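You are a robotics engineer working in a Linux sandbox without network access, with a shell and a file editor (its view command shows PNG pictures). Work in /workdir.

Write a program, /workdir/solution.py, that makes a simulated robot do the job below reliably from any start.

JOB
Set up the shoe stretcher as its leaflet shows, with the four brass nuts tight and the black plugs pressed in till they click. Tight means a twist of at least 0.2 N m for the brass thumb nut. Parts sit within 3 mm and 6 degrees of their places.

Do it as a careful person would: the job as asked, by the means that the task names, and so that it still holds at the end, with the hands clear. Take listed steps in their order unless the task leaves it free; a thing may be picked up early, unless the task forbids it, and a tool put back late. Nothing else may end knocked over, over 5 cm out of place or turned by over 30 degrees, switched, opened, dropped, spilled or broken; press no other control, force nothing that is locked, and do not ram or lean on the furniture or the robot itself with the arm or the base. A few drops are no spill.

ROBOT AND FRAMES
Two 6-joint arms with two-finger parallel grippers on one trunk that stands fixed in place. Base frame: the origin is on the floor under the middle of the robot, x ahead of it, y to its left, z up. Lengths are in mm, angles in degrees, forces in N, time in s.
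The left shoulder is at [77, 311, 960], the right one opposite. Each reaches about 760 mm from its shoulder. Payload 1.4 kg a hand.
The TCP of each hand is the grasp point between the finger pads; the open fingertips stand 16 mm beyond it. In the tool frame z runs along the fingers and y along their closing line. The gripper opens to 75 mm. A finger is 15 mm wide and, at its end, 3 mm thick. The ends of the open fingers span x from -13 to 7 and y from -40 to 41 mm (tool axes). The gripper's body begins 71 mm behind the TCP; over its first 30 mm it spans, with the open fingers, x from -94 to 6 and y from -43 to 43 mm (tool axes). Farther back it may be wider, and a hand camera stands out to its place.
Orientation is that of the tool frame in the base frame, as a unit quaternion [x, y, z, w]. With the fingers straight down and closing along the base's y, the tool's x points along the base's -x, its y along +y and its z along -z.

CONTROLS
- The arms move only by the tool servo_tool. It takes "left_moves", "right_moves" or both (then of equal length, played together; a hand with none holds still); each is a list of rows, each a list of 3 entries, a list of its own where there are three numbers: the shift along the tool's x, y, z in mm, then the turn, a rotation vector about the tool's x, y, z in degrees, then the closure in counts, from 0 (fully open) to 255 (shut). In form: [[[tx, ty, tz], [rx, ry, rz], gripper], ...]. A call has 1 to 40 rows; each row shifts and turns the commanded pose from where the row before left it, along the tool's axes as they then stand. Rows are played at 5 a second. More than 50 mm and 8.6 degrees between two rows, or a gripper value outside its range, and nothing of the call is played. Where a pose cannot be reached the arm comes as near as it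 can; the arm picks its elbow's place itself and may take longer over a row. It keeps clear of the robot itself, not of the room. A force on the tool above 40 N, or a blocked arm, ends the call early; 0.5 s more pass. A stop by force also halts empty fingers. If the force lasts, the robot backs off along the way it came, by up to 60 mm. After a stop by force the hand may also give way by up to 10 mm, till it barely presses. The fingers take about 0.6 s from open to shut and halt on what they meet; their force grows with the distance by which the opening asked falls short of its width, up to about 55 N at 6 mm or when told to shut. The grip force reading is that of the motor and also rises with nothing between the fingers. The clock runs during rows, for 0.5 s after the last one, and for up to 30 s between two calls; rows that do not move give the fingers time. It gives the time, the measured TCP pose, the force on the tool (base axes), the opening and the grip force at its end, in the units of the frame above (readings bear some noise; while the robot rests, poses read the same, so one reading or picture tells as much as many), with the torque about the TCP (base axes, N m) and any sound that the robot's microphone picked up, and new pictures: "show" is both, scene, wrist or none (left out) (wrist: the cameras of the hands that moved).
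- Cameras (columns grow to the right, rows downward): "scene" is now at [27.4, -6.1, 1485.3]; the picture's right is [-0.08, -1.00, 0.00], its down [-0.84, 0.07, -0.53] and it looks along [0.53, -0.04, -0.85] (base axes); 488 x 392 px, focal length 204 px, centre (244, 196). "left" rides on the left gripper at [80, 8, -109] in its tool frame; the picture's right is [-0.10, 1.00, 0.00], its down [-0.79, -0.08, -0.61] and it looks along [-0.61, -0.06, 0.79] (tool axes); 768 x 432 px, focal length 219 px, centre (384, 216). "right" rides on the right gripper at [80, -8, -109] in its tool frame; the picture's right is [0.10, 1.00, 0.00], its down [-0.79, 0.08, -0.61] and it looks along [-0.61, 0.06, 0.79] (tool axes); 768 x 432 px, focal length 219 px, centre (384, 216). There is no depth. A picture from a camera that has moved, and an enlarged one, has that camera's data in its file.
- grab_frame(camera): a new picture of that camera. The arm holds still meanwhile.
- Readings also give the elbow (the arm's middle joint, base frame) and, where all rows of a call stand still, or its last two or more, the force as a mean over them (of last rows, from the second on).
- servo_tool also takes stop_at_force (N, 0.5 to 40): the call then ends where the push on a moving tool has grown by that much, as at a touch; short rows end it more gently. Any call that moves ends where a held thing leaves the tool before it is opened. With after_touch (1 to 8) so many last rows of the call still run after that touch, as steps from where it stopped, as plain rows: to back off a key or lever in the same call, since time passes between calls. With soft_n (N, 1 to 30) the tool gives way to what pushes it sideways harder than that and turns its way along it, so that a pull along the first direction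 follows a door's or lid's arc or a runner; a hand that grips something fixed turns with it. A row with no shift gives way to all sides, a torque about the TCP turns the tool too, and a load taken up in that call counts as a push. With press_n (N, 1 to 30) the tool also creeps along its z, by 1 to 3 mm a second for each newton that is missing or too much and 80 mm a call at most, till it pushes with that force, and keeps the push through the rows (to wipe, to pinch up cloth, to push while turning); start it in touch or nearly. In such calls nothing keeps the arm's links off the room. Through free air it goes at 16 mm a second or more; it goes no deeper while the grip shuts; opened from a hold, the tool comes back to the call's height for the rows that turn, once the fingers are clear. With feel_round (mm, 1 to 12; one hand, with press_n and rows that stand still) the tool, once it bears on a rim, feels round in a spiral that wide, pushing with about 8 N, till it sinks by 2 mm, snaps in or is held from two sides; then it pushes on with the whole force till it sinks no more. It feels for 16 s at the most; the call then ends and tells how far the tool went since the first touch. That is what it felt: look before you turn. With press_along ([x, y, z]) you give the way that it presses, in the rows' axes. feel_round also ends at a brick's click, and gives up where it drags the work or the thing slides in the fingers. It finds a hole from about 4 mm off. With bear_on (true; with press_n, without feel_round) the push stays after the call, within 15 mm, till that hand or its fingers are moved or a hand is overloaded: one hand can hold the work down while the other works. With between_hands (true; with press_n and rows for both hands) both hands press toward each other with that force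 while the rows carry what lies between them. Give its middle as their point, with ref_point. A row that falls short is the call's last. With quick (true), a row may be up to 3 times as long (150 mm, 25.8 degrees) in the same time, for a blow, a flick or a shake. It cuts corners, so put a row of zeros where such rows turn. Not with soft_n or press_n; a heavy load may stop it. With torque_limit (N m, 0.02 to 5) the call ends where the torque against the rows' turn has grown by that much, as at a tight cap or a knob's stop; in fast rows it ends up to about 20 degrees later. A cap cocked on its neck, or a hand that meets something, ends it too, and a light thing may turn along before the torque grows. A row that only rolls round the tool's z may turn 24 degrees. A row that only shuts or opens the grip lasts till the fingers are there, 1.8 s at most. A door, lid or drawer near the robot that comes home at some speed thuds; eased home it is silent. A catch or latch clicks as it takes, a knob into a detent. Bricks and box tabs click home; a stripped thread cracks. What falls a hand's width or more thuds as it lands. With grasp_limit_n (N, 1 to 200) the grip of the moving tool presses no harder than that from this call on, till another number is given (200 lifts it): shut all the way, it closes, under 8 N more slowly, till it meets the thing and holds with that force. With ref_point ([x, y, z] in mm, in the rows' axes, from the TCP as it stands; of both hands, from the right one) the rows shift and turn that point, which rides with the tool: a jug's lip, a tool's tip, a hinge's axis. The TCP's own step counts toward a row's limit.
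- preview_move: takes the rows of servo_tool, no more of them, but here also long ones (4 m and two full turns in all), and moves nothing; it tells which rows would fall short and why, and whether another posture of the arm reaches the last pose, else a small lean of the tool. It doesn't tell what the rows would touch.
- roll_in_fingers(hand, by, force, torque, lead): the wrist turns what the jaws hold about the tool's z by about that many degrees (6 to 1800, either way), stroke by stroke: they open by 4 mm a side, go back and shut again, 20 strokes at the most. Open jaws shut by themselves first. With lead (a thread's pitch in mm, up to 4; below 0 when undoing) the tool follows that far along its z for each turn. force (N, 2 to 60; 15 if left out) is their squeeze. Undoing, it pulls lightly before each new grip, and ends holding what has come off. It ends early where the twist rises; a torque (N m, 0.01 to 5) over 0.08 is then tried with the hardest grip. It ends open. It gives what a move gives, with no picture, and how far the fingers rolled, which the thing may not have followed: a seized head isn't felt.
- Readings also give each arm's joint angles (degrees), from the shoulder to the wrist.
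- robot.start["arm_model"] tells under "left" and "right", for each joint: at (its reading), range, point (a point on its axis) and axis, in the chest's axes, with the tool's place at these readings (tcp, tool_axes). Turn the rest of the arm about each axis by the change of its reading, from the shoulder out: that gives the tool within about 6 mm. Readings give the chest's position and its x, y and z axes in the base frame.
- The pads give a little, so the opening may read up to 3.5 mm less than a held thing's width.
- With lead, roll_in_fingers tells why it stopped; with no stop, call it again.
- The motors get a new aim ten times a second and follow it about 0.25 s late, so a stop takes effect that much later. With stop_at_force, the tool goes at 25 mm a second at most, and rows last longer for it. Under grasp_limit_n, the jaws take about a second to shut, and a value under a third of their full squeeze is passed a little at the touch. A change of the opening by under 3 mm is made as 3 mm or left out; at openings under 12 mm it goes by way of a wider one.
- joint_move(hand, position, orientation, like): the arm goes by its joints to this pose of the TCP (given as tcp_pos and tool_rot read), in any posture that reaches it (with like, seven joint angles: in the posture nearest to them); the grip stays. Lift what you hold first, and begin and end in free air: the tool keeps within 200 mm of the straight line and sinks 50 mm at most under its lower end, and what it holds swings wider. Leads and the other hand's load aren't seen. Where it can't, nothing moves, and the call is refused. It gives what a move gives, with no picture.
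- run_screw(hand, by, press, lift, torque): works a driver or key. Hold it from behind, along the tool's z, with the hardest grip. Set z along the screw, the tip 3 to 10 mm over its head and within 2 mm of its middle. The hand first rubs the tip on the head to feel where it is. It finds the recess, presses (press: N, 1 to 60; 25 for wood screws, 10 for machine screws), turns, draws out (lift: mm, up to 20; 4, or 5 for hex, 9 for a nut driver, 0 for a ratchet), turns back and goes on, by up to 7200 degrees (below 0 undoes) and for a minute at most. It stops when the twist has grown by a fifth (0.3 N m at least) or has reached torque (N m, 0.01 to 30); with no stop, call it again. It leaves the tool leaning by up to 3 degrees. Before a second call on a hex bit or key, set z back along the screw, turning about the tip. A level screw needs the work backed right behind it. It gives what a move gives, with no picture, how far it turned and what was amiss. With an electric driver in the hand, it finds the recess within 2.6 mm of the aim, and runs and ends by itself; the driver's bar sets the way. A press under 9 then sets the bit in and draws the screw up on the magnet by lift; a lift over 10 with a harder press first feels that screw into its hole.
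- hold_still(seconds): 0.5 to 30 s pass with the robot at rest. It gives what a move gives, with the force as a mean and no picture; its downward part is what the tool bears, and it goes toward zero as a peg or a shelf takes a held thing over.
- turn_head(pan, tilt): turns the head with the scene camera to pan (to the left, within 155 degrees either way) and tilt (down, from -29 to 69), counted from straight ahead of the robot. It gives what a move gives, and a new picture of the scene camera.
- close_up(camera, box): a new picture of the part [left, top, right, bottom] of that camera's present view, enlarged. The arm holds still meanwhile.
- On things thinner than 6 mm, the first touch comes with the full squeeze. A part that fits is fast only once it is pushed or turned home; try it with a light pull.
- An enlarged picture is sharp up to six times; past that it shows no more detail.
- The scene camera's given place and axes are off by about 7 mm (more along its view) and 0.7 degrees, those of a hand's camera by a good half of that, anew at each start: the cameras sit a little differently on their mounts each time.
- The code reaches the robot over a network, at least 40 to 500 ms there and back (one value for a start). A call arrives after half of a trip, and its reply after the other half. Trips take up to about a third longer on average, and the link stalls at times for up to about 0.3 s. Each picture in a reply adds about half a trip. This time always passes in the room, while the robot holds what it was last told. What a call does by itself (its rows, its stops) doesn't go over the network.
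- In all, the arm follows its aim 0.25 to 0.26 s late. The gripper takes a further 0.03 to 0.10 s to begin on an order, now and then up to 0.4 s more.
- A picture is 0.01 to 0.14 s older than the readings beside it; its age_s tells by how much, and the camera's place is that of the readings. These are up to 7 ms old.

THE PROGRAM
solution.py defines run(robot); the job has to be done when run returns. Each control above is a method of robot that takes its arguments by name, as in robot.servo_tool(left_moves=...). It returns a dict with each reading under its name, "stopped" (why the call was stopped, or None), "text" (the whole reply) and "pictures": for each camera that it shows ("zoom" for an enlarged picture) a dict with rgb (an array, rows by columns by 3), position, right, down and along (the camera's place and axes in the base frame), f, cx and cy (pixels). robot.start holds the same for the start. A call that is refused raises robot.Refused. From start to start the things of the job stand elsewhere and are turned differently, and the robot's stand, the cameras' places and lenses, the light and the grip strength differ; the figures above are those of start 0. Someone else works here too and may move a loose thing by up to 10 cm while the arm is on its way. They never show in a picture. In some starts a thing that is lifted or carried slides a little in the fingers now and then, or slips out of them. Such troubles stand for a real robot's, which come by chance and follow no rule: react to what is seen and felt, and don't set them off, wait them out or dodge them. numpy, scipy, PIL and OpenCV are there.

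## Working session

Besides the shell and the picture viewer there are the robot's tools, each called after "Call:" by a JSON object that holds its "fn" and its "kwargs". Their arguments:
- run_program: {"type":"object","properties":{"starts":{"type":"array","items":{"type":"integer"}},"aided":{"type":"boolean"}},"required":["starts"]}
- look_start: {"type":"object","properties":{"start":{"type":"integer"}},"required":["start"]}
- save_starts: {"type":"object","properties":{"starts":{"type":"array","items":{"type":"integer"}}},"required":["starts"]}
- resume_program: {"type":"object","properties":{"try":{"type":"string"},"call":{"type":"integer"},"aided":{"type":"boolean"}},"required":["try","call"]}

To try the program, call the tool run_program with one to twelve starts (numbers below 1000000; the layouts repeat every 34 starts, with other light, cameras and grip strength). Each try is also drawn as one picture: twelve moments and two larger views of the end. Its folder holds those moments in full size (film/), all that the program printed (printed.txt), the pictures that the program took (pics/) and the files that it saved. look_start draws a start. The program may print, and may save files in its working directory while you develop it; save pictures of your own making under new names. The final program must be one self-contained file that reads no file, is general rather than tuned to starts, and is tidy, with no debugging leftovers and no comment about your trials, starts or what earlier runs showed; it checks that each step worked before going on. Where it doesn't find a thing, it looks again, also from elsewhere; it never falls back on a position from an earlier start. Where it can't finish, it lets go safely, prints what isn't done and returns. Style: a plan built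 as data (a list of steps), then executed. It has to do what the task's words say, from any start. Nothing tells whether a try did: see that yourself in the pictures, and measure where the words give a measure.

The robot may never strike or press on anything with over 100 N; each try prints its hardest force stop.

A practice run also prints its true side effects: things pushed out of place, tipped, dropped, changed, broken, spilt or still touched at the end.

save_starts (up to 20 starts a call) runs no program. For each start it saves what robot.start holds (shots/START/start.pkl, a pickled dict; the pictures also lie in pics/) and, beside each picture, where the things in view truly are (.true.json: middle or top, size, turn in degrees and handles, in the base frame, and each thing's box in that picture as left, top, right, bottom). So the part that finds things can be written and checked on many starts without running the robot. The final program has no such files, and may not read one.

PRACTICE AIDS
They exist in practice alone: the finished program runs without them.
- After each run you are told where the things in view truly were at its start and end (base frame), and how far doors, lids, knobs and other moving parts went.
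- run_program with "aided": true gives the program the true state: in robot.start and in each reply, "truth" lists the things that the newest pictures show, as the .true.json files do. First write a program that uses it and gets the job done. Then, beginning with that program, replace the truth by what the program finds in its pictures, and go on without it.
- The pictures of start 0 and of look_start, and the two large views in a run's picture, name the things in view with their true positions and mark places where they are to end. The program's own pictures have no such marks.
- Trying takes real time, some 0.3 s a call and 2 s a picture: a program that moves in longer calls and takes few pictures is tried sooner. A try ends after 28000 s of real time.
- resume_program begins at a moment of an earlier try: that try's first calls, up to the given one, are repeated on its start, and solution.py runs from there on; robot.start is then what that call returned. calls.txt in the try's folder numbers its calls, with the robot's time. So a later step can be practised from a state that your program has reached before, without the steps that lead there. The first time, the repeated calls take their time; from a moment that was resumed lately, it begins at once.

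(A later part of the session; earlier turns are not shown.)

```bash
cd /workdir && cat src/c_vision.py src/d_arm.py
```

```text
# ---------------------------------------------------------------- vision


class View:
    """A picture with its lens, white-balanced."""

    def __init__(self, picture, white=None):
        raw = np.asarray(picture["rgb"])
        self.f, self.centre = picture["f"], np.array([picture["cx"], picture["cy"]]) - .5
        self.size = np.array(raw.shape[1::-1])
        self.white = white_of(raw) if white is None else white
        self.rgb = cv2.GaussianBlur(raw.astype(np.float32), (0, 0), .7) / np.float32(self.white)
        u, _, v = np.linalg.svd(np.array([picture["right"], picture["down"], picture["along"]]).T)
        self.given = frame(u @ v, picture["position"])

    def pixels(self, points):
        return self.f * points[..., :2] / np.maximum(points[..., 2:], 1e-3) + self.centre

    def shows(self, points, margin=4):
        pixels = self.pixels(points)
        return (points[..., 2] > 10) & (pixels > margin).all(-1) & (pixels < self.size - 1 - margin).all(-1)

    def sample(self, pixels):
        pixels = pixels.astype(np.float32)
        return cv2.remap(self.rgb, pixels[..., 0], pixels[..., 1], cv2.INTER_LINEAR, borderMode=cv2.BORDER_REPLICATE)


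def white_of(rgb):
    colours = cv2.blur(rgb, (3, 3))[::3, ::3].reshape(-1, 3).astype(float)
    colours = colours[colours.max(1) < 250]
    colours = colours[colours.min(1) >= np.percentile(colours.min(1), 85)]
    return np.median(colours / colours.mean(1, keepdims=True), 0)


def tones(rgb):
    """Hue, saturation and brightness."""
    total = rgb.sum(-1) + 12
    a, b = (rgb[..., 0] - rgb[..., 1]) / total, (rgb[..., 1] - rgb[..., 2]) / total
    return np.degrees(np.arctan2(b, a)), np.hypot(a, b), total / 3 - 4


HUES = {"red": (-45, -25, 12, 22, .04, .11), "wood": (24, 36, 62, 70, .04, .10),
        "brown": (4, 12, 34, 46, .03, .08), "brass": (45, 60, 95, 110, .15, .25),
        "blue": (-165, -150, -105, -90, .06, .16)}


def likeness(stuff, rgb):
    hue, saturation, brightness = tones(rgb)
    if stuff in HUES:
        a, b, c, d, pale, full = HUES[stuff]
        return np.minimum(ramp(hue, a, b), ramp(hue, d, c)) * ramp(saturation, pale, full)
    if stuff == "steel":
        return ramp(saturation, .17, .06)
    return -1.6 * np.log(brightness + 8)


def find_edges(view, stuff, pixels, normals, reach):
    """How far along its normal each point has an edge with stuff on the inner side, and how clearly."""
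    w = 3
    steps = np.arange(-reach - w, reach + w + 1.)
    rgb = view.sample(pixels[:, None] + steps[:, None] * normals[:, None])
    change = np.linalg.norm(rgb[:, w + 1:1 - w] - rgb[:, w - 1:-w - 1], axis=-1)
    if stuff == "grey":
        clear = ramp(change / (rgb[:, w:-w].mean(-1) + 30), 0, .3)
    else:
        sums = np.cumsum(np.pad(likeness(stuff, rgb), ((0, 0), (1, 0))), 1)
        k = np.arange(w, len(steps) - w)
        clear = np.minimum((sums[:, k] - sums[:, k - w] - sums[:, k + w + 1] + sums[:, k + 1]) / w, 1)
    steps, rows = steps[w:-w], np.arange(len(pixels))
    k = (clear * (1 - .4 * (steps / reach) ** 2)).argmax(1)
    strength = ramp(clear[rows, k], .2, .6)
    k = np.clip((change * (np.abs(steps - steps[k][:, None]) <= 1)).argmax(1), 1, len(steps) - 2)
    a, b, c = change[rows, k - 1], change[rows, k], change[rows, k + 1]
    return steps[k] + np.clip(.5 * (a - c) / np.minimum(a - 2 * b + c, -1e-3), -.6, .6), strength


def visible_edges(view, shape, pose, cover):
    """The shape's outline and hole rims that the view should show, by stuff; cover: (shape, pose) in the way."""
    eye = inv(pose)[:3, 3]
    groups = [(solid.stuff, solid.outline(eye)) for solid in shape.solids]
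    groups += [("hole", rim) for rim in shape.rims if unit(eye - rim[0][0])[2] > .25]
    stuffs = np.concatenate([np.full(len(group[0]), stuff, "U5") for stuff, group in groups])
    owner = np.concatenate([np.full(len(group[0]), i) for i, (_, group) in enumerate(groups)])
    points, along, out, length = (np.concatenate(column) for column in zip(*(group for _, group in groups)))
    keep = view.shows(at(pose, points))
    keep &= (stuffs != "steel") | (out[:, 2] > -.5)
    for i, solid in enumerate(shape.solids if len(shape.solids) > 1 else ()):
        test = keep & (owner != i) & (stuffs != "hole")
        keep[test] = ~solid.hides(eye, points[test], .4)
        if solid.stuff == "black":
            keep[test & keep] = ~solid.hides(eye, eye + 2 * (points[test & keep] - eye), .4)
    for other, other_pose in cover:
        into = inv(other_pose) @ pose
        for solid in other.solids:
            keep[keep] = ~solid.hides(at(into, eye), at(into, points[keep]), 1.)
    return stuffs[keep], points[keep], along[keep], out[keep], length[keep]


class Fit:
    """A pose of a shape in a camera: what the picture tells of it, and how much of the outline bears it out."""

    def __init__(self, pose, told=np.zeros((6, 6)), share=0., length=0., holes=0.):
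        self.pose, self.told, self.share, self.length, self.holes = pose, told, share, length, holes


def track(view, shape, guess, doubt, cover=(), widths=(6, 3, 1.5, 1)):
    """Fits the shape's pose in the camera to the picture's edges, searching within widths (mm) in turn."""
    pose, prior, fit = guess, np.linalg.inv(doubt), Fit(guess)
    for width in widths:
        stuffs, points, along, out, length = visible_edges(view, shape, pose, cover)
        if len(points) < 6:
            return Fit(pose)
        seen = at(pose, points)
        normals = np.cross(seen, along @ pose[:3, :3].T)
        normals = unit(normals[:, :2] * np.sign((normals * (out @ pose[:3, :3].T)).sum(1))[:, None])
        pixels, scale = view.pixels(seen), view.f / seen[:, 2]
        strength = np.zeros(len(points))
        for stuff in np.unique(stuffs):
            k = stuffs == stuff
            reach = min(width, 4 if stuff == "hole" else 8 if stuff == "steel" else width) * np.median(scale[k])
            offset, strength[k] = find_edges(view, stuff, pixels[k], normals[k], int(np.clip(reach, 2, 60)))
            pixels[k] += offset[:, None] * normals[k]
        strength *= (stuffs != "steel") | (width <= 8)
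        length = length * np.linalg.norm(np.cross(unit(seen), along @ pose[:3, :3].T), axis=1)
        noise = np.hypot(.35, scale * max(.2, width / 5))
        weight = strength * length / np.where(stuffs == "red", 12, np.where(np.isin(stuffs, ("hole", "steel")), 3, 6))
        for _ in range(4):
            seen = at(pose, points)
            miss = ((pixels - view.pixels(seen)) * normals).sum(1)
            pull = np.c_[normals, -(normals * seen[:, :2]).sum(1) / seen[:, 2]] * view.f / seen[:, 2:] @ pose[:3, :3]
            slope = np.c_[pull, np.radians(np.cross(points, pull))]
            trust = weight / noise ** 2 / (1 + (miss / noise / 2) ** 2) ** 2
            told = slope.T @ (trust[:, None] * slope)
            pose = pose @ twist(np.linalg.solve(told + prior, slope.T @ (trust * miss) - prior @ untwist(inv(guess) @ pose)))
        agree = length * (strength > .3) * (np.abs(miss) < .6 + .5 * scale)
        rims = np.isin(stuffs, ("hole", "steel"))
        fit = Fit(pose, told, agree.sum() / length.sum(), agree.sum(), agree[rims].sum() / max(length[rims].sum(), 1))
    return fit


# ---------------------------------------------------------------- the arms

SIDES = {"left": -1, "right": 1}
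LOWEST = np.array([-148, -88, 20, -88, 2, -118.])
HIGHEST = np.array([173, 118, 175, 88, 178, 118.])
PARKED = np.array([-60, -10, 105, 75, 90, 0.])
UPPER_ARM, FOREARM, ELBOW_OFFSET, WRIST, TCP = 264., 245., 60., 74., (44., 0., 166.4)
STIFFNESS = np.radians([80, 80, 80, 10, 10, 10])
MASSES = ((1, (0, 0, 130), 1.4), (2, (-50, 0, 125), 1.), (3, (0, 0, 50), .45), (4, (0, 0, 30), .4),
          (5, (0, 0, 70), .7))


class Trouble(Exception):
    """Something did not go as planned."""


def links(sign, q):
    """The frames of the six links and of the tool, in the robot's base frame."""
    steps = (shift(60, -300 * sign, 960) @ turn("z", sign * q[..., 0]), shift(x=20) @ turn("y", q[..., 1]),
             shift(z=UPPER_ARM) @ turn("y", q[..., 2]), shift(-ELBOW_OFFSET, 0, FOREARM) @ turn("y", q[..., 3]),
             shift(z=WRIST) @ turn("x", sign * (q[..., 4] - 90)), turn("z", sign * q[..., 5]), shift(*TCP))
    frames = [steps[0]]
    for step in steps[1:]:
        frames.append(frames[-1] @ step)
    return frames


def angles(sign, tool):
    """The joint angles for a tool pose in the robot's base frame; NaN beyond reach."""
    wrist = (tool @ shift(*np.negative(TCP)))[..., :3, 3] - (60, -300 * sign, 960)
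    swing = np.degrees(np.arctan2(wrist[..., 1], wrist[..., 0]))
    local = turn("z", -swing) @ tool
    aside = -np.degrees(np.arcsin(np.clip(local[..., 1, 2], -1, 1)))
    pitch = np.arctan2(local[..., 0, 2], local[..., 2, 2]) % (2 * np.pi)
    out = np.hypot(wrist[..., 0], wrist[..., 1]) - 20 - WRIST * np.sin(pitch)
    up = wrist[..., 2] - WRIST * np.cos(pitch)
    fore = np.hypot(FOREARM, ELBOW_OFFSET)
    cosine = (out ** 2 + up ** 2 - UPPER_ARM ** 2 - fore ** 2) / (2 * UPPER_ARM * fore)
    bend = np.arccos(np.where(np.abs(cosine) <= 1, cosine, np.nan))
    shoulder = np.degrees(np.arctan2(out, up) - np.arctan2(fore * np.sin(bend), UPPER_ARM + fore * np.cos(bend)))
    elbow = np.degrees(bend + np.arctan2(ELBOW_OFFSET, FOREARM))
    roll = heading(turn("x", -aside) @ turn("y", -np.degrees(pitch)) @ local)
    return np.stack([sign * swing, shoulder, elbow, np.degrees(pitch) - shoulder - elbow, 90 + sign * aside,
                     sign * roll], -1)


def joint_axes(sign, frames):
    return [factor * link[..., :3, k] for link, k, factor in zip(frames, (2, 1, 1, 1, 0, 2), (sign, 1, 1, 1, sign, sign))]


def gravity(sign, q):
    """The torque (N m) of the arm's weight on each joint."""
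    frames = links(sign, q)
    axes, torque = joint_axes(sign, frames), np.zeros(q.shape)
    for k, centre, mass in MASSES:
        place = (frames[k] @ np.append(centre, 1))[..., :3]
        for j in range(1, k + 1):
            arm = place - frames[j][..., :3, 3]
            torque[..., j] += mass * 9.81e-3 * (arm[..., 0] * axes[j][..., 1] - arm[..., 1] * axes[j][..., 0])
    return torque


def within(q, margin=3.):
    return ((q > LOWEST + margin) & (q < HIGHEST - margin)).all(-1)


def hand_pose(yaw, tilt):
    """Fingers down and closing across the heading yaw, leaning by tilt so that they point along it."""
    return turn("z", yaw) @ turn("y", 180 - np.asarray(tilt, float))


class Calibration:
    """Where a hand and its camera truly are for given joint readings, learnt from views of the plate.

    The unknowns: each joint's offset, sag under load and play, the camera's mount, and the arm's base."""

    USUAL = np.r_[np.zeros(6), 0, .06, .06, .45, .45, 0, -.15, -.08, -.02, -.07, -.12, -.08, np.zeros(12)]
    DOUBT = spread(1, 1.5, 1.5, 2.5, 2.5, 2.5, .001, .05, .05, .25, .25, .001, *[.05] * 6,
                   3, 3, 3, .4, .4, .4, 9, 9, 9, .6, .6, 1)
    WOBBLE = spread(.45, .45, .45, .1, .1, .1)

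    def __init__(self, sign, base):
        self.sign, self.base = sign, base
        self.mount = frame(np.array([[.0998 * sign, -.7882, -.6073], [.995, .0791 * sign, .0609 * sign],
                                     [0, -.6103, .7922]]), (80, -7.8 * sign, -109.4))
        self.mount = twist(untwist(self.mount))
        self.values, self.doubt = self.USUAL.copy(), self.DOUBT.copy()
        self.views, self.finger_views = [], []

    def tool(self, q, play, load=None, values=None):
        v = self.values if values is None else values
        load = gravity(self.sign, q) if load is None else load
        true = q + v[..., :6] + v[..., 6:12] * load + v[..., 12:18] * play
        return twist(v[..., 24:30]) @ self.base @ links(self.sign, true)[6]

    def robot(self):
        return twist(self.values[24:30]) @ self.base

    def frames(self, q):
        true = q + self.values[:6] + self.values[6:12] * gravity(self.sign, q)
        return [self.robot() @ link for link in links(self.sign, true)]

    def camera(self, values=None):
        return self.mount @ twist((self.values if values is None else values)[..., 18:24])

    def joints(self, tool, play=0.):
        v = self.values
        true = angles(self.sign, inv(self.robot()) @ tool)
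        return true - v[:6] - v[6:12] * gravity(self.sign, true - v[:6]) - v[12:18] * play

    def varied(self):
        return self.values + np.vstack([np.zeros(30), .01 * np.eye(30)])

    def camera_doubt(self, q, play):
        """The covariance of the camera's pose, in its own frame."""
        cameras = self.tool(q, play, values=self.varied()) @ self.camera(self.varied())
        slope = untwist(inv(cameras[0]) @ cameras[1:]).T / .01
        return slope @ self.doubt @ slope.T + carried(self.WOBBLE, self.mount)

    def learn(self, q, play, fit):
        """Takes in a fit of the plate."""
        wobble = carried(self.WOBBLE, self.mount @ fit.pose)
        told = np.linalg.inv(np.linalg.inv(fit.told + 1e-6 * np.eye(6)) + wobble)
        self.views.append((q, play.copy(), gravity(self.sign, q), fit.pose, np.linalg.cholesky(told).T))
        self.solve()

    def learn_fingers(self, fit):
        """Takes in a fit of the hand's own fingertips."""
        told = np.linalg.inv(np.linalg.inv(fit.told + 1e-6 * np.eye(6)) + spread(.3, .2, .3, .3, .3, .3))
        self.finger_views.append((fit.pose, np.linalg.cholesky(told).T))
        self.solve()

    def solve(self):
        prior = np.linalg.inv(self.DOUBT)
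        for _ in range(3):
            varied, misses = self.varied()[:, None], []
            if self.views:
                q, play, load, pose, root = (np.array(column) for column in zip(*self.views))
                miss = untwist(self.tool(q, play, load, varied) @ self.camera(varied) @ pose)
                misses.append((root @ miss[..., None])[..., 0])
            if self.finger_views:
                pose, root = (np.array(column) for column in zip(*self.finger_views))
                misses.append((root @ untwist(self.camera(varied) @ pose)[..., None])[..., 0])
            miss = np.concatenate(misses, 1)
            slope = ((miss[1:] - miss[0]) / .01).reshape(30, -1).T
            trust = np.repeat(1 / (1 + (miss[0] ** 2).sum(1) / 30), 6)
            self.doubt = np.linalg.inv(prior + slope.T @ (trust[:, None] * slope))
            self.values = self.values - self.doubt @ (slope.T @ (trust * miss[0].ravel()) + prior @ (self.values - self.USUAL))


def lag(sign, q, way):
    """How far a joint's command must lead it to move it that way against its friction."""
    load = gravity(sign, q)
    return way * (np.array([.28, .6, .8, 1.1, 1., .78]) + (0, .11, 0, .1, .1, 0) * np.abs(load)) - (0, .03, 0, 0, 0, 0) * load


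class Arm:
    """One arm: its readings, its commanded pose, and moves that allow for its friction."""

    def __init__(self, link, name):
        self.link, self.name, self.sign = link, name, SIDES[name]
        self.q, self.play, self.grip, self.white = None, np.zeros(6), 0, None
        self.calibration, self.bias, self.misses = Calibration(self.sign, np.eye(4)), np.zeros(3), 0

    def read(self, reply):
        self.measured = frame(Rotation.from_quat(reply[self.name + "_tool_rot"]).as_matrix(), reply[self.name + "_tcp_pos"])
        coarse = np.delete(np.array(reply[self.name + "_joint angles"], float), 2)
        tools = links(self.sign, coarse + np.vstack([np.zeros(6), .01 * np.eye(6)]))[6]
        scale = 1 / np.array([.1, .1, .1, .035, .035, .035])
        slope = (untwist(inv(tools[0]) @ tools[1:]) * scale).T / .01
        miss = untwist(inv(tools[0]) @ self.measured) * scale
        q = coarse + np.linalg.solve(slope.T @ slope + np.eye(6) / .03 ** 2, slope.T @ miss)
        if self.q is None:
            self.command = self.measured
        else:
            self.play = np.clip(self.play + (q - self.q) / .12, -1, 1)
        self.q, self.gap = q, reply[self.name + "_finger_gap"]
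        self.force = np.array(reply.get(self.name + "_mean force", reply[self.name + "_force"]))
        self.torque = np.array(reply[self.name + "_ft_torque"])

    def tool(self):
        return self.calibration.tool(self.q, self.play)

    def camera(self):
        return self.tool() @ self.calibration.camera()

    def correct(self, miss):
        """Learns by how much the hand misses its aims at the place where it is."""
        self.misses += 1
        self.bias = np.clip(self.bias + np.clip(miss, -4, 4) * max(1 / (self.misses + .8), .3), -7, 7)

    def send(self, commands, grip=None, rest=2, **options):
        """Plays commanded joint angles, one row each; the reason if the robot stopped."""
        self.grip = self.grip if grip is None else grip
        poses = list(links(self.sign, np.array(commands))[6]) if len(commands) else []
        rows = []
        for pose in poses:
            step = untwist(inv(self.command) @ pose)
            n = int(max(np.linalg.norm(step[:3]) / 45, np.linalg.norm(step[3:]) / 8)) + 1
            for k in range(n, 0, -1):
                step = untwist(inv(self.command) @ pose) / k
                rows.append([step[:3].tolist(), step[3:].tolist(), self.grip])
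                self.command = self.command @ twist(step)
        rows += [[[0, 0, 0], [0, 0, 0], self.grip]] * rest
        for first in range(0, len(rows), 40):
            reply = self.link.call("servo_tool", **{self.name + "_moves": rows[first:first + 40]}, **options)
            if reply["stopped"] or any("out of reach" in key for key in reply):
                for arm in self.link.arms.values():
                    arm.relax()
                if reply["stopped"] or first + 40 < len(poses):
                    return reply["stopped"] or "the arm fell short"
        return None

    def relax(self):
        """Makes the pose where the hand stands the commanded one."""
        self.command = self.measured
        try:
            self.link.call("joint_move", hand=self.name, position=self.command[:3, 3].tolist(),
                           orientation=Rotation.from_matrix(self.command[:3, :3]).as_quat().tolist())
        except self.link.robot.Refused:
            pass

    def yielding(self, q, point, force, torque=(0, 0, 0)):
        """How far the commands must lead the soft joints for the hand to exert this wrench at a world point."""
        frames, robot = links(self.sign, q), inv(self.calibration.base)
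        point, force, torque = at(robot, point), robot[:3, :3] @ force, robot[:3, :3] @ torque
        return np.stack([(axis * (np.cross(point - link[..., :3, 3], force) / 1000 + torque)).sum(-1)
                         for link, axis in zip(frames, joint_axes(self.sign, frames))], -1) / STIFFNESS

    def lead(self, path):
        """The commands that take the joints along a path of joint angles."""
        where, way, ways = self.q.copy(), np.zeros(6), []
        for q in path:
            moves = np.abs(q - where) > (.04, .04, .05, .1, .1, .2)
            way = np.where(moves, np.sign(q - where), way)
            where = np.where(moves, q, where)
            ways.append(way)
        return path + lag(self.sign, path, np.array(ways))

    def swing_path(self, start, end, step=30.):
        tools = links(self.sign, start + np.linspace(0, 1, 9)[:, None] * (end - start))[6]
        moves = untwist(inv(tools[:-1]) @ tools[1:])
        length = np.maximum(np.linalg.norm(moves[:, :3], axis=1), 5 * np.linalg.norm(moves[:, 3:], axis=1)).sum()
        return start + np.linspace(0, 1, int(length / step) + 2)[1:, None] * (end - start)

    def line_path(self, start, end, step):
        move = untwist(inv(start) @ end)
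        n = int(max(np.linalg.norm(move[:3]), 3 * np.linalg.norm(move[3:])) / step) + 1
        poses = start @ twist(np.linspace(0, 1, n + 1)[:, None] * move)
        path = self.calibration.joints(poses)
        return self.calibration.joints(poses[1:], np.clip(self.play + (path[1:] - path[0]) / .12, -1, 1))

    def swing(self, q, **options):
        return self.send(self.lead(self.swing_path(self.q, q)), **options)

    def line(self, end, step=8., **options):
        return self.send(self.lead(self.line_path(self.tool(), end, step)), **options)

    def set_grip(self, gap, **options):
        return self.send([], int(round(np.clip(255 * (1 - gap / 75), 0, 255))), **{"rest": 4} | options)

    def look(self, points=None):
        """A picture of the hand's camera, enlarged to the given world points."""
        if points is None:
            return View(self.link.call("grab_frame", camera=self.name)["pictures"][self.name], self.white)
        return self.link.zoom(self.name, at(inv(self.camera()), points), self.white)


class Link:
    """The robot, with every reply passed on to the arms."""

    def __init__(self, robot):
        self.robot, self.heard = robot, []
        self.lenses = {name: View(picture, np.ones(3)) for name, picture in robot.start["pictures"].items()}
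        self.arms = {name: Arm(self, name) for name in SIDES}
        for arm in self.arms.values():
            arm.read(robot.start)

    def call(self, control, **arguments):
        reply = getattr(self.robot, control)(**arguments)
        self.heard += [reply["heard"]] if "heard" in reply else []
        if "left_tcp_pos" in reply:
            for arm in self.arms.values():
                arm.read(reply)
        return reply

    def zoom(self, camera, points, white):
        """A picture enlarged to points given in the camera's frame."""
        lens = self.lenses[camera]
        pixels = np.clip(lens.pixels(points), 0, lens.size)
        half = lens.size * np.clip((np.ptp(pixels, axis=0) / lens.size).max(), 1 / 6, 1) / 2
        middle = np.clip((pixels.min(0) + pixels.max(0)) / 2, half, lens.size - half)
        corners = [int(round(v)) for v in (*(middle - half), *(middle + half))]
        return View(self.call("close_up", camera=camera, box=corners)["pictures"]["zoom"], white)

    def overview(self, points):
        """One large picture of the head's camera, joined from enlargements, that shows the points (base frame)."""
        picture = self.call("grab_frame", camera="scene")["pictures"]["scene"]
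        lens, zoom = View(picture), 5
        pixels = np.clip(lens.pixels(at(inv(lens.given), points)), 0, lens.size)
        tile = lens.size // zoom
        count = np.minimum(np.ceil(np.ptp(pixels, axis=0) / (tile - 1)), zoom).astype(int)
        size = count * (tile - 1) + 1
        corner = np.clip((pixels.min(0) + pixels.max(0) - size) / 2, 0, lens.size - size).astype(int)
        whole = dict(picture, rgb=np.zeros((*(size[::-1] * zoom), 3), np.uint8), f=lens.f * zoom,
                     cx=(picture["cx"] - corner[0]) * zoom, cy=(picture["cy"] - corner[1]) * zoom)
        for place in np.ndindex(*count):
            first = corner + place * (tile - 1)
            part = self.call("close_up", camera="scene", box=[*first.tolist(), *(first + tile).tolist()])["pictures"]["zoom"]
            k = whole["f"] / part["f"]
            move = [[k, 0, whole["cx"] - .5 - k * (part["cx"] - .5)], [0, k, whole["cy"] - .5 - k * (part["cy"] - .5)]]
            same = picture["rgb"][first[1]:first[1] + tile[1], first[0]:first[0] + tile[0]]
            cv2.warpAffine(cv2.convertScaleAbs(part["rgb"], alpha=same.mean() / part["rgb"].mean()), np.array(move),
                           whole["rgb"].shape[1::-1], whole["rgb"], cv2.INTER_LINEAR, cv2.BORDER_TRANSPARENT)
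        return whole
```

```bash
cd /workdir && cat src/e_search.py src/f_room.py
```

```text
# ---------------------------------------------------------------- finding the parts

RESTING = {kind: shift(-shape.centre[0], -shape.centre[1]) for kind, shape in SHAPES.items()}
RESTING["plug"] = shift(z=9) @ turn("y", -90) @ shift(z=-4)
STOCK = {kind: 1 if "toe" in kind else 4 if kind in ("plug", "nut") else 2 for kind in SHAPES}
CELL, SURE = 2., 1.32
SEARCHED = (-260, -520), (310, 520)


def resting(kind, x, y, yaw, floor=TABLE):
    """The pose of a loose part with its middle at x, y; a plug lies with its stem along yaw."""
    return shift(x, y, floor) @ turn("z", yaw) @ RESTING[kind]


def spot(kind, pose):
    """The x, y and yaw of a loose part."""
    flat = pose @ inv(RESTING[kind])
    return flat[0, 3], flat[1, 3], heading(flat)


def disc(radius):
    n = 2 * int(round(radius / CELL)) + 1
    return cv2.getStructuringElement(cv2.MORPH_ELLIPSE, (n, n))


def polygon(shape, corners):
    mask = np.zeros(shape, np.uint8)
    hull = cv2.convexHull(np.round(16 * corners[:, 1::-1]).astype(np.int32))
    return cv2.fillConvexPoly(mask, hull, 1, shift=4)


class Plan:
    """A view redrawn on a level plane of the world; rows run along x and columns along y."""

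    def __init__(self, view, camera, low, high, z, cover=()):
        self.low, self.z, self.eye = np.array(low, float), z, camera[:3, 3]
        x, y = np.meshgrid(*(np.arange(a, b, CELL) for a, b in zip(low, high)), indexing="ij")
        self.points = np.stack([x, y, z + 0 * x], -1)
        seen = at(inv(camera), self.points.reshape(-1, 3)).reshape(self.points.shape)
        self.rgb, self.valid = view.sample(view.pixels(seen)), view.shows(seen, 1)
        for shape, pose in cover:
            for solid in shape.solids:
                self.valid[self.valid] = ~solid.hides(inv(pose)[:3, 3], at(inv(pose), seen[self.valid]), 1.)
        self.light = np.where(self.valid, np.log(self.rgb.min(-1) + 8), 0).astype(np.float32)
        ground = cv2.morphologyEx(cv2.medianBlur(self.light, 3), cv2.MORPH_CLOSE, np.ones((31, 31), np.uint8))
        self.ground = cv2.blur(cv2.morphologyEx(ground, cv2.MORPH_OPEN, np.ones((21, 21), np.uint8)), (9, 9))
        self.colourless = ramp(tones(self.rgb)[1], .11, .05)

    def cells(self, points):
        """Where world points appear in the plan."""
        ray = points - self.eye
        return (self.eye[:2] + ray[..., :2] * (self.z - self.eye[2]) / np.minimum(ray[..., 2:], -1) - self.low) / CELL

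    def likeness(self, stuff):
        if stuff == "black":
            return ramp(np.log(self.rgb.max(-1) + 8) - self.ground, -.5, -1.) * self.colourless
        if stuff == "grey":
            return ramp(np.abs(self.light - self.ground), .06, .2) * self.colourless
        return likeness(stuff, self.rgb)

    def pits(self):
        light = np.log(self.rgb.sum(-1) + 24)
        return ramp(cv2.morphologyEx(light, cv2.MORPH_BLACKHAT, disc(8)), .25, .8) * self.valid


def suggest(view, camera, kind, low, high, floor, cover):
    """Rough poses with their middles between low and high where the view looks like this kind of part."""
    shape = SHAPES[kind]
    stuff, reach = shape.solids[0].stuff, shape.radius + 30
    top = floor + (9 if kind == "plug" else shape.points[:, 2].max())
    plan = Plan(view, camera, np.subtract(low, reach), np.add(high, reach), top, cover)
    like, pits = plan.likeness(stuff) * plan.valid, plan.pits().astype(np.float32)
    like = np.where(plan.valid, like, .3).astype(np.float32)
    if stuff == "grey":
        seeds = cv2.dilate(np.uint8((pits > .5) & (cv2.blur(plan.colourless, (11, 11)) > .8)), disc(18))
    else:
        seeds = cv2.morphologyEx(np.uint8(like > .5), cv2.MORPH_OPEN, disc(4))
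        if stuff == "black":
            seeds &= 1 - cv2.dilate(cv2.erode(seeds, disc(22)), disc(26))
        seeds = cv2.dilate(seeds, disc(6))
    half, found = int(reach / CELL), []
    seeds[:half], seeds[-half:], seeds[:, :half], seeds[:, -half:] = 0, 0, 0, 0
    for rows, columns in ndimage.find_objects(ndimage.label(seeds)[0]):
        around = slice(rows.start - half, rows.stop + half), slice(columns.start - half, columns.stop + half)
        middle = plan.points[rows, columns].mean((0, 1))
        yaws = np.arange(0, 360, 360 if kind == "nut" else 5 if "toe" in kind else 10)
        scores = []
        for yaw in yaws:
            pose = resting(kind, *middle[:2], yaw, floor)
            origin, size = plan.cells(middle) - half, (2 * half + 1,) * 2
            pieces = [polygon(size, plan.cells(at(pose, solid.points)) - origin) for solid in shape.solids]
            body = np.max(pieces, 0)
            holes = sum((polygon(size, plan.cells(at(pose, rim[0] - rim[2])) - origin) for rim in shape.rims), 0 * body)
            ring = cv2.dilate(body, disc(6)) - cv2.dilate(body, disc(2))
            weights = (body > holes) / body.sum() - .7 * ring / ring.sum()
            score = cv2.matchTemplate(like[around], weights.astype(np.float32), cv2.TM_CCORR)
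            if shape.rims:
                weights = holes / holes.sum() - 3 * (body > cv2.dilate(holes, disc(2))) / body.sum()
                score += (.9 if stuff == "grey" else .3) * cv2.matchTemplate(pits[around], weights.astype(np.float32), cv2.TM_CCORR)
            scores.append(score * seeds[rows, columns])
        scores = np.array(scores)
        peaks = scores == ndimage.maximum_filter(scores, (7, 9, 9), mode=("wrap", "nearest", "nearest"))
        peaks = np.argwhere(peaks & (scores > max(.5, scores.max() - .3)))
        for k, i, j in sorted(peaks, key=lambda peak: -scores[tuple(peak)])[:8]:
            found.append((scores[k, i, j], resting(kind, *plan.points[rows, columns][i, j, :2], yaws[k], floor)))
    return found


def settle(view, camera, kind, pose, cover, loose=4., floor=TABLE):
    """Fits a resting part to the view; gives its pose in the world and the fit."""
    doubt = carried(spread(loose, loose, 1, .5, .5, 0.01 if kind == "nut" else 2 * loose), RESTING[kind])
    fit = track(view, SHAPES[kind], inv(camera) @ pose, doubt, cover, [w for w in (9, 5, 3) if w < 1.5 * loose] + [1.5, 1])
    return resting(kind, *spot(kind, camera @ fit.pose), floor), fit


class Part:
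    def __init__(self, kind, pose, merit=1.):
        self.kind, self.pose, self.merit = kind, pose, merit
        self.floor, self.fitted = TABLE, False

    @property
    def shape(self):
        return SHAPES[self.kind]

    def middle(self):
        return at(self.pose, self.shape.centre)

    def overlaps(self, other):
        return any((solid.planes @ np.append(at(inv(a.pose), b.middle()), 1)).max() < 5
                   for a, b in ((self, other), (other, self)) for solid in a.shape.solids)


def find_parts(view, camera, kinds, low, high, cover=(), floor=TABLE):
    """The parts of these kinds that the view shows, the surest first."""
    found = []
    for kind in kinds:
        for score, pose in suggest(view, camera, kind, low, high, floor, cover):
            pose, fit = settle(view, camera, kind, pose, cover, floor=floor)
            rims = fit.holes if SHAPES[kind].rims else fit.share
            found.append(Part(kind, pose, fit.share + .5 * rims + .5 * min(score, 1)))
    kept = []
    for part in sorted(found, key=lambda part: -part.merit):
        if not any(part.overlaps(other) for other in kept):
            kept.append(part)
    return kept


def find_plate(view, height=757.):
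    """The pose of the base plate in the head's camera, or None."""
    plan = Plan(view, view.given, (150, -500), (850, 500), height)
    red = cv2.morphologyEx(np.uint8(plan.valid * plan.likeness("red") > .5), cv2.MORPH_OPEN, disc(10))
    labels, count = ndimage.label(red)
    if not count:
        return None
    cells = plan.points[labels == np.bincount(labels.ravel())[1:].argmax() + 1][:, :2]
    (x, y), _, angle = cv2.minAreaRect(cells.astype(np.float32))
    guess = inv(view.given) @ shift(x, y, height) @ turn("z", (angle + 45) % 90 - 45)
    fit = track(view, PLATE, guess, spread(15, 15, 15, .7, .7, 3), (), (14, 9, 6, 3, 1.5, 1))
    return fit.pose if fit.share > .5 else None


# ---------------------------------------------------------------- the room

AREA = (-400, -620), (460, 640)
SLAB = Shape([Solid(box((-200, 168), (-430, 430), (797, 858)), step=100)])


def survey_table(view, camera, known):
    """Where the table is, and how tall the unknown things on it can be at most."""
    plan = Plan(view, camera, *AREA, TABLE, [(SLAB, inv(view.given) @ shift(20))])
    smooth = cv2.GaussianBlur(np.log(plan.rgb + 8), (0, 0), .6)
    rough = cv2.morphologyEx(smooth, cv2.MORPH_GRADIENT, disc(2)).max(-1)
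    plain = plan.valid & (rough < .035 + 2 * np.percentile(rough[plan.valid], 25)) & (plan.colourless > .5)
    own = np.max([polygon(plain.shape, plan.cells(at(pose, solid.points)))
                  for shape, pose in known for solid in shape.solids], 0)
    own = cv2.dilate(own, disc(10)) > 0
    labels = ndimage.label(cv2.morphologyEx(np.uint8(plain | own), cv2.MORPH_OPEN, disc(12)) > own)[0]
    touches = np.bincount(labels[cv2.dilate(np.uint8(own), disc(4)) > 0], minlength=labels.max() + 1)
    touches[0] = 0
    table = polygon(plain.shape, np.argwhere((touches > .12 * touches.sum())[labels]))
    strange = 1 - cv2.dilate(np.uint8((touches > 10)[labels] | own), disc(2))
    standing = cv2.morphologyEx(strange * plan.valid, cv2.MORPH_OPEN, disc(4)) & cv2.erode(table, disc(10))
    heights, eye = np.full(plain.shape, TABLE, np.float32), ((plan.eye[:2] - plan.low) / CELL)[::-1]
    for z in np.arange(TABLE + 6, 250, 6):
        heights[standing > 0] = z
        k = (plan.eye[2] - TABLE) / (plan.eye[2] - z)
        standing &= cv2.warpAffine(strange, np.c_[k * np.eye(2), (1 - k) * eye], plain.shape[::-1],
                                   flags=cv2.INTER_NEAREST | cv2.WARP_INVERSE_MAP, borderValue=1)
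    return table > 0, heights


class Relief:
    """The heights of everything on the table, widened by each of several margins."""

    MARGINS = np.array([0, 1, 2, 3, 4, 6, 8, 11, 15])

    def __init__(self, clutter, things):
        self.heights = cv2.resize(np.int16(10 * clutter), None, fx=CELL, fy=CELL, interpolation=cv2.INTER_NEAREST)
        for shape, pose in things:
            for solid in shape.solids:
                points = at(pose, solid.points)
                cells = points[:, :2] - AREA[0]
                low = np.clip(cells.min(0) - 1, 0, self.heights.shape).astype(int)
                patch = self.heights[low[0]:int(max(cells[:, 0].max(), 0)) + 2, low[1]:int(max(cells[:, 1].max(), 0)) + 2]
                if patch.size:
                    np.maximum(patch, int(10 * points[:, 2].max()), out=patch, where=polygon(patch.shape, cells - low) > 0)
        layer, layers = self.heights, []
        for margin in range(self.MARGINS[-1] + 1):
            layers += [layer] * (margin in self.MARGINS)
            layer = cv2.dilate(layer, cv2.getStructuringElement((cv2.MORPH_CROSS, cv2.MORPH_RECT)[margin % 2], (3, 3)))
        self.layers = np.stack(layers, -1).reshape(-1, len(layers))

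    def cells(self, points):
        i, j = np.moveaxis(np.clip(points[..., :2] - AREA[0] + .5, 0, np.subtract(self.heights.shape, 1)).astype(int), -1, 0)
        return i * self.heights.shape[1] + j

    def room(self, points, need, slack):
        """How many margins each set of points keeps, passing above things by need plus slack times the margin."""
        cells, spare = self.cells(points), 10 * (points[..., 2] - need)
        slack = 10 * np.broadcast_to(slack, spare.shape)
        close = np.nonzero(self.layers[cells, -1] + slack * self.MARGINS[-1] > spare)
        kept = np.full(spare.shape, len(self.MARGINS))
        kept[close] = (self.layers[cells[close]] + slack[close][:, None] * self.MARGINS <= spare[close][:, None]).sum(1)
        return kept.min(-1)


def ball(radius, centre, n=30):
    z, around = np.linspace(-1, 1, n), np.arange(n) * 2.4
    return centre + radius * np.c_[np.sqrt(1 - z * z) * np.cos(around), np.sqrt(1 - z * z) * np.sin(around), z]


FINGER = np.vstack([np.vstack([piece, Solid(piece, step=step).samples]) for piece, step in zip(finger(1, 0), (5, 12, 16))])
FINGER = FINGER[np.unique(np.round(FINGER / 2.5), axis=0, return_index=True)[1]]
FINGER = FINGER[FINGER[:, 2] > -57]


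def finger_points(gaps):
    return np.concatenate([(FINGER + np.multiply.outer(gaps, (0, .5, 0))[..., None, :]) * (1, side, 1) for side in (1, -1)], -2)


def body_points(arm, frames):
    """Points on the palm, the camera, the wrist and the forearm."""
    camera = arm.calibration.mount @ shift(z=-11)
    hand = [box(np.linspace(-94, 6.5, 8), np.linspace(-42, 42, 7), (-56,)), box((-94, 6.5), np.linspace(-42, 42, 7), (-86,)),
            at(camera, box(*[(-13, 0, 13)] * 3)), np.linspace((10, 0, -114), camera[:3, 3] - (15, 0, 0), 6),
            lathe([(30, -110), (30, -140)], -44, n=8), ball(42, (-44, 0, -166))]
    return np.concatenate([at(frames[6], np.vstack(hand)), at(frames[3], box((-90, -55), (-32, 0, 32), (35, 75, 115))),
                           at(frames[2], lathe([(42, z) for z in (130, 190, 245, 275)], -ELBOW_OFFSET, n=8))], -2)


class Room:
    """What is known of the table and the things on it."""

    def __init__(self, table, clutter, parts, arms):
        self.table, self.clutter, self.parts, self.arms = table, clutter, parts, arms
        self.lost = []

    def lose(self, part):
        """Forgets where a part is, and keeps the hands over the place where it may be."""
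        self.parts.remove(part)
        self.lost.append((Shape([Solid(lathe([(150, TABLE), (150, TABLE + 36)]), step=100)]), shift(*part.middle()[:2])))

    def things(self, without=None):
        return [(FITTINGS, np.eye(4))] + [(part.shape, part.pose) for part in self.parts if part is not without]

    def relief(self, without=None, tallest=np.inf):
        robot = [(SLAB, arm.calibration.robot()) for arm in self.arms]
        return Relief(np.minimum(self.clutter, tallest), self.things(without) + self.lost + robot + [(PLATE, np.eye(4))])

    def free_spots(self, relief, radius, count=30):
        """Places on the table with this much space round them, the most spacious first."""
        free = self.table & (relief.heights[::int(CELL), ::int(CELL)] <= 10 * TABLE)
        space, spots = CELL * ndimage.distance_transform_edt(free), []
        x, y = np.meshgrid(*(np.arange(a, b, CELL) for a, b in zip(*AREA)), indexing="ij")
        shoulders = [at(arm.calibration.robot(), (60, -300 * arm.sign, 0)) for arm in self.arms]
        space *= np.min([np.hypot(x - sx, y - sy) for sx, sy, _ in shoulders], 0) < 560
        while len(spots) < count and space.max() > radius:
            k = np.unravel_index(space.argmax(), space.shape)
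            spots.append((x[k], y[k]))
            space[np.hypot(x - x[k], y - y[k]) < 45] = 0
        return spots

    def stops(self, relief, kind):
        """Poses in which a part could be laid down."""
        spots = self.free_spots(relief, 14 + min(SHAPES[kind].radius, 34), 8 if kind == "nut" else 30)
        stops = np.array([resting(kind, x, y, yaw) for x, y in spots
                          for yaw in range(0, 360, 360 if kind == "nut" else 20)]).reshape(-1, 4, 4)
        return stops[relief.room(at(stops, SURFACES[kind]), -.5, 0) >= 7]
```

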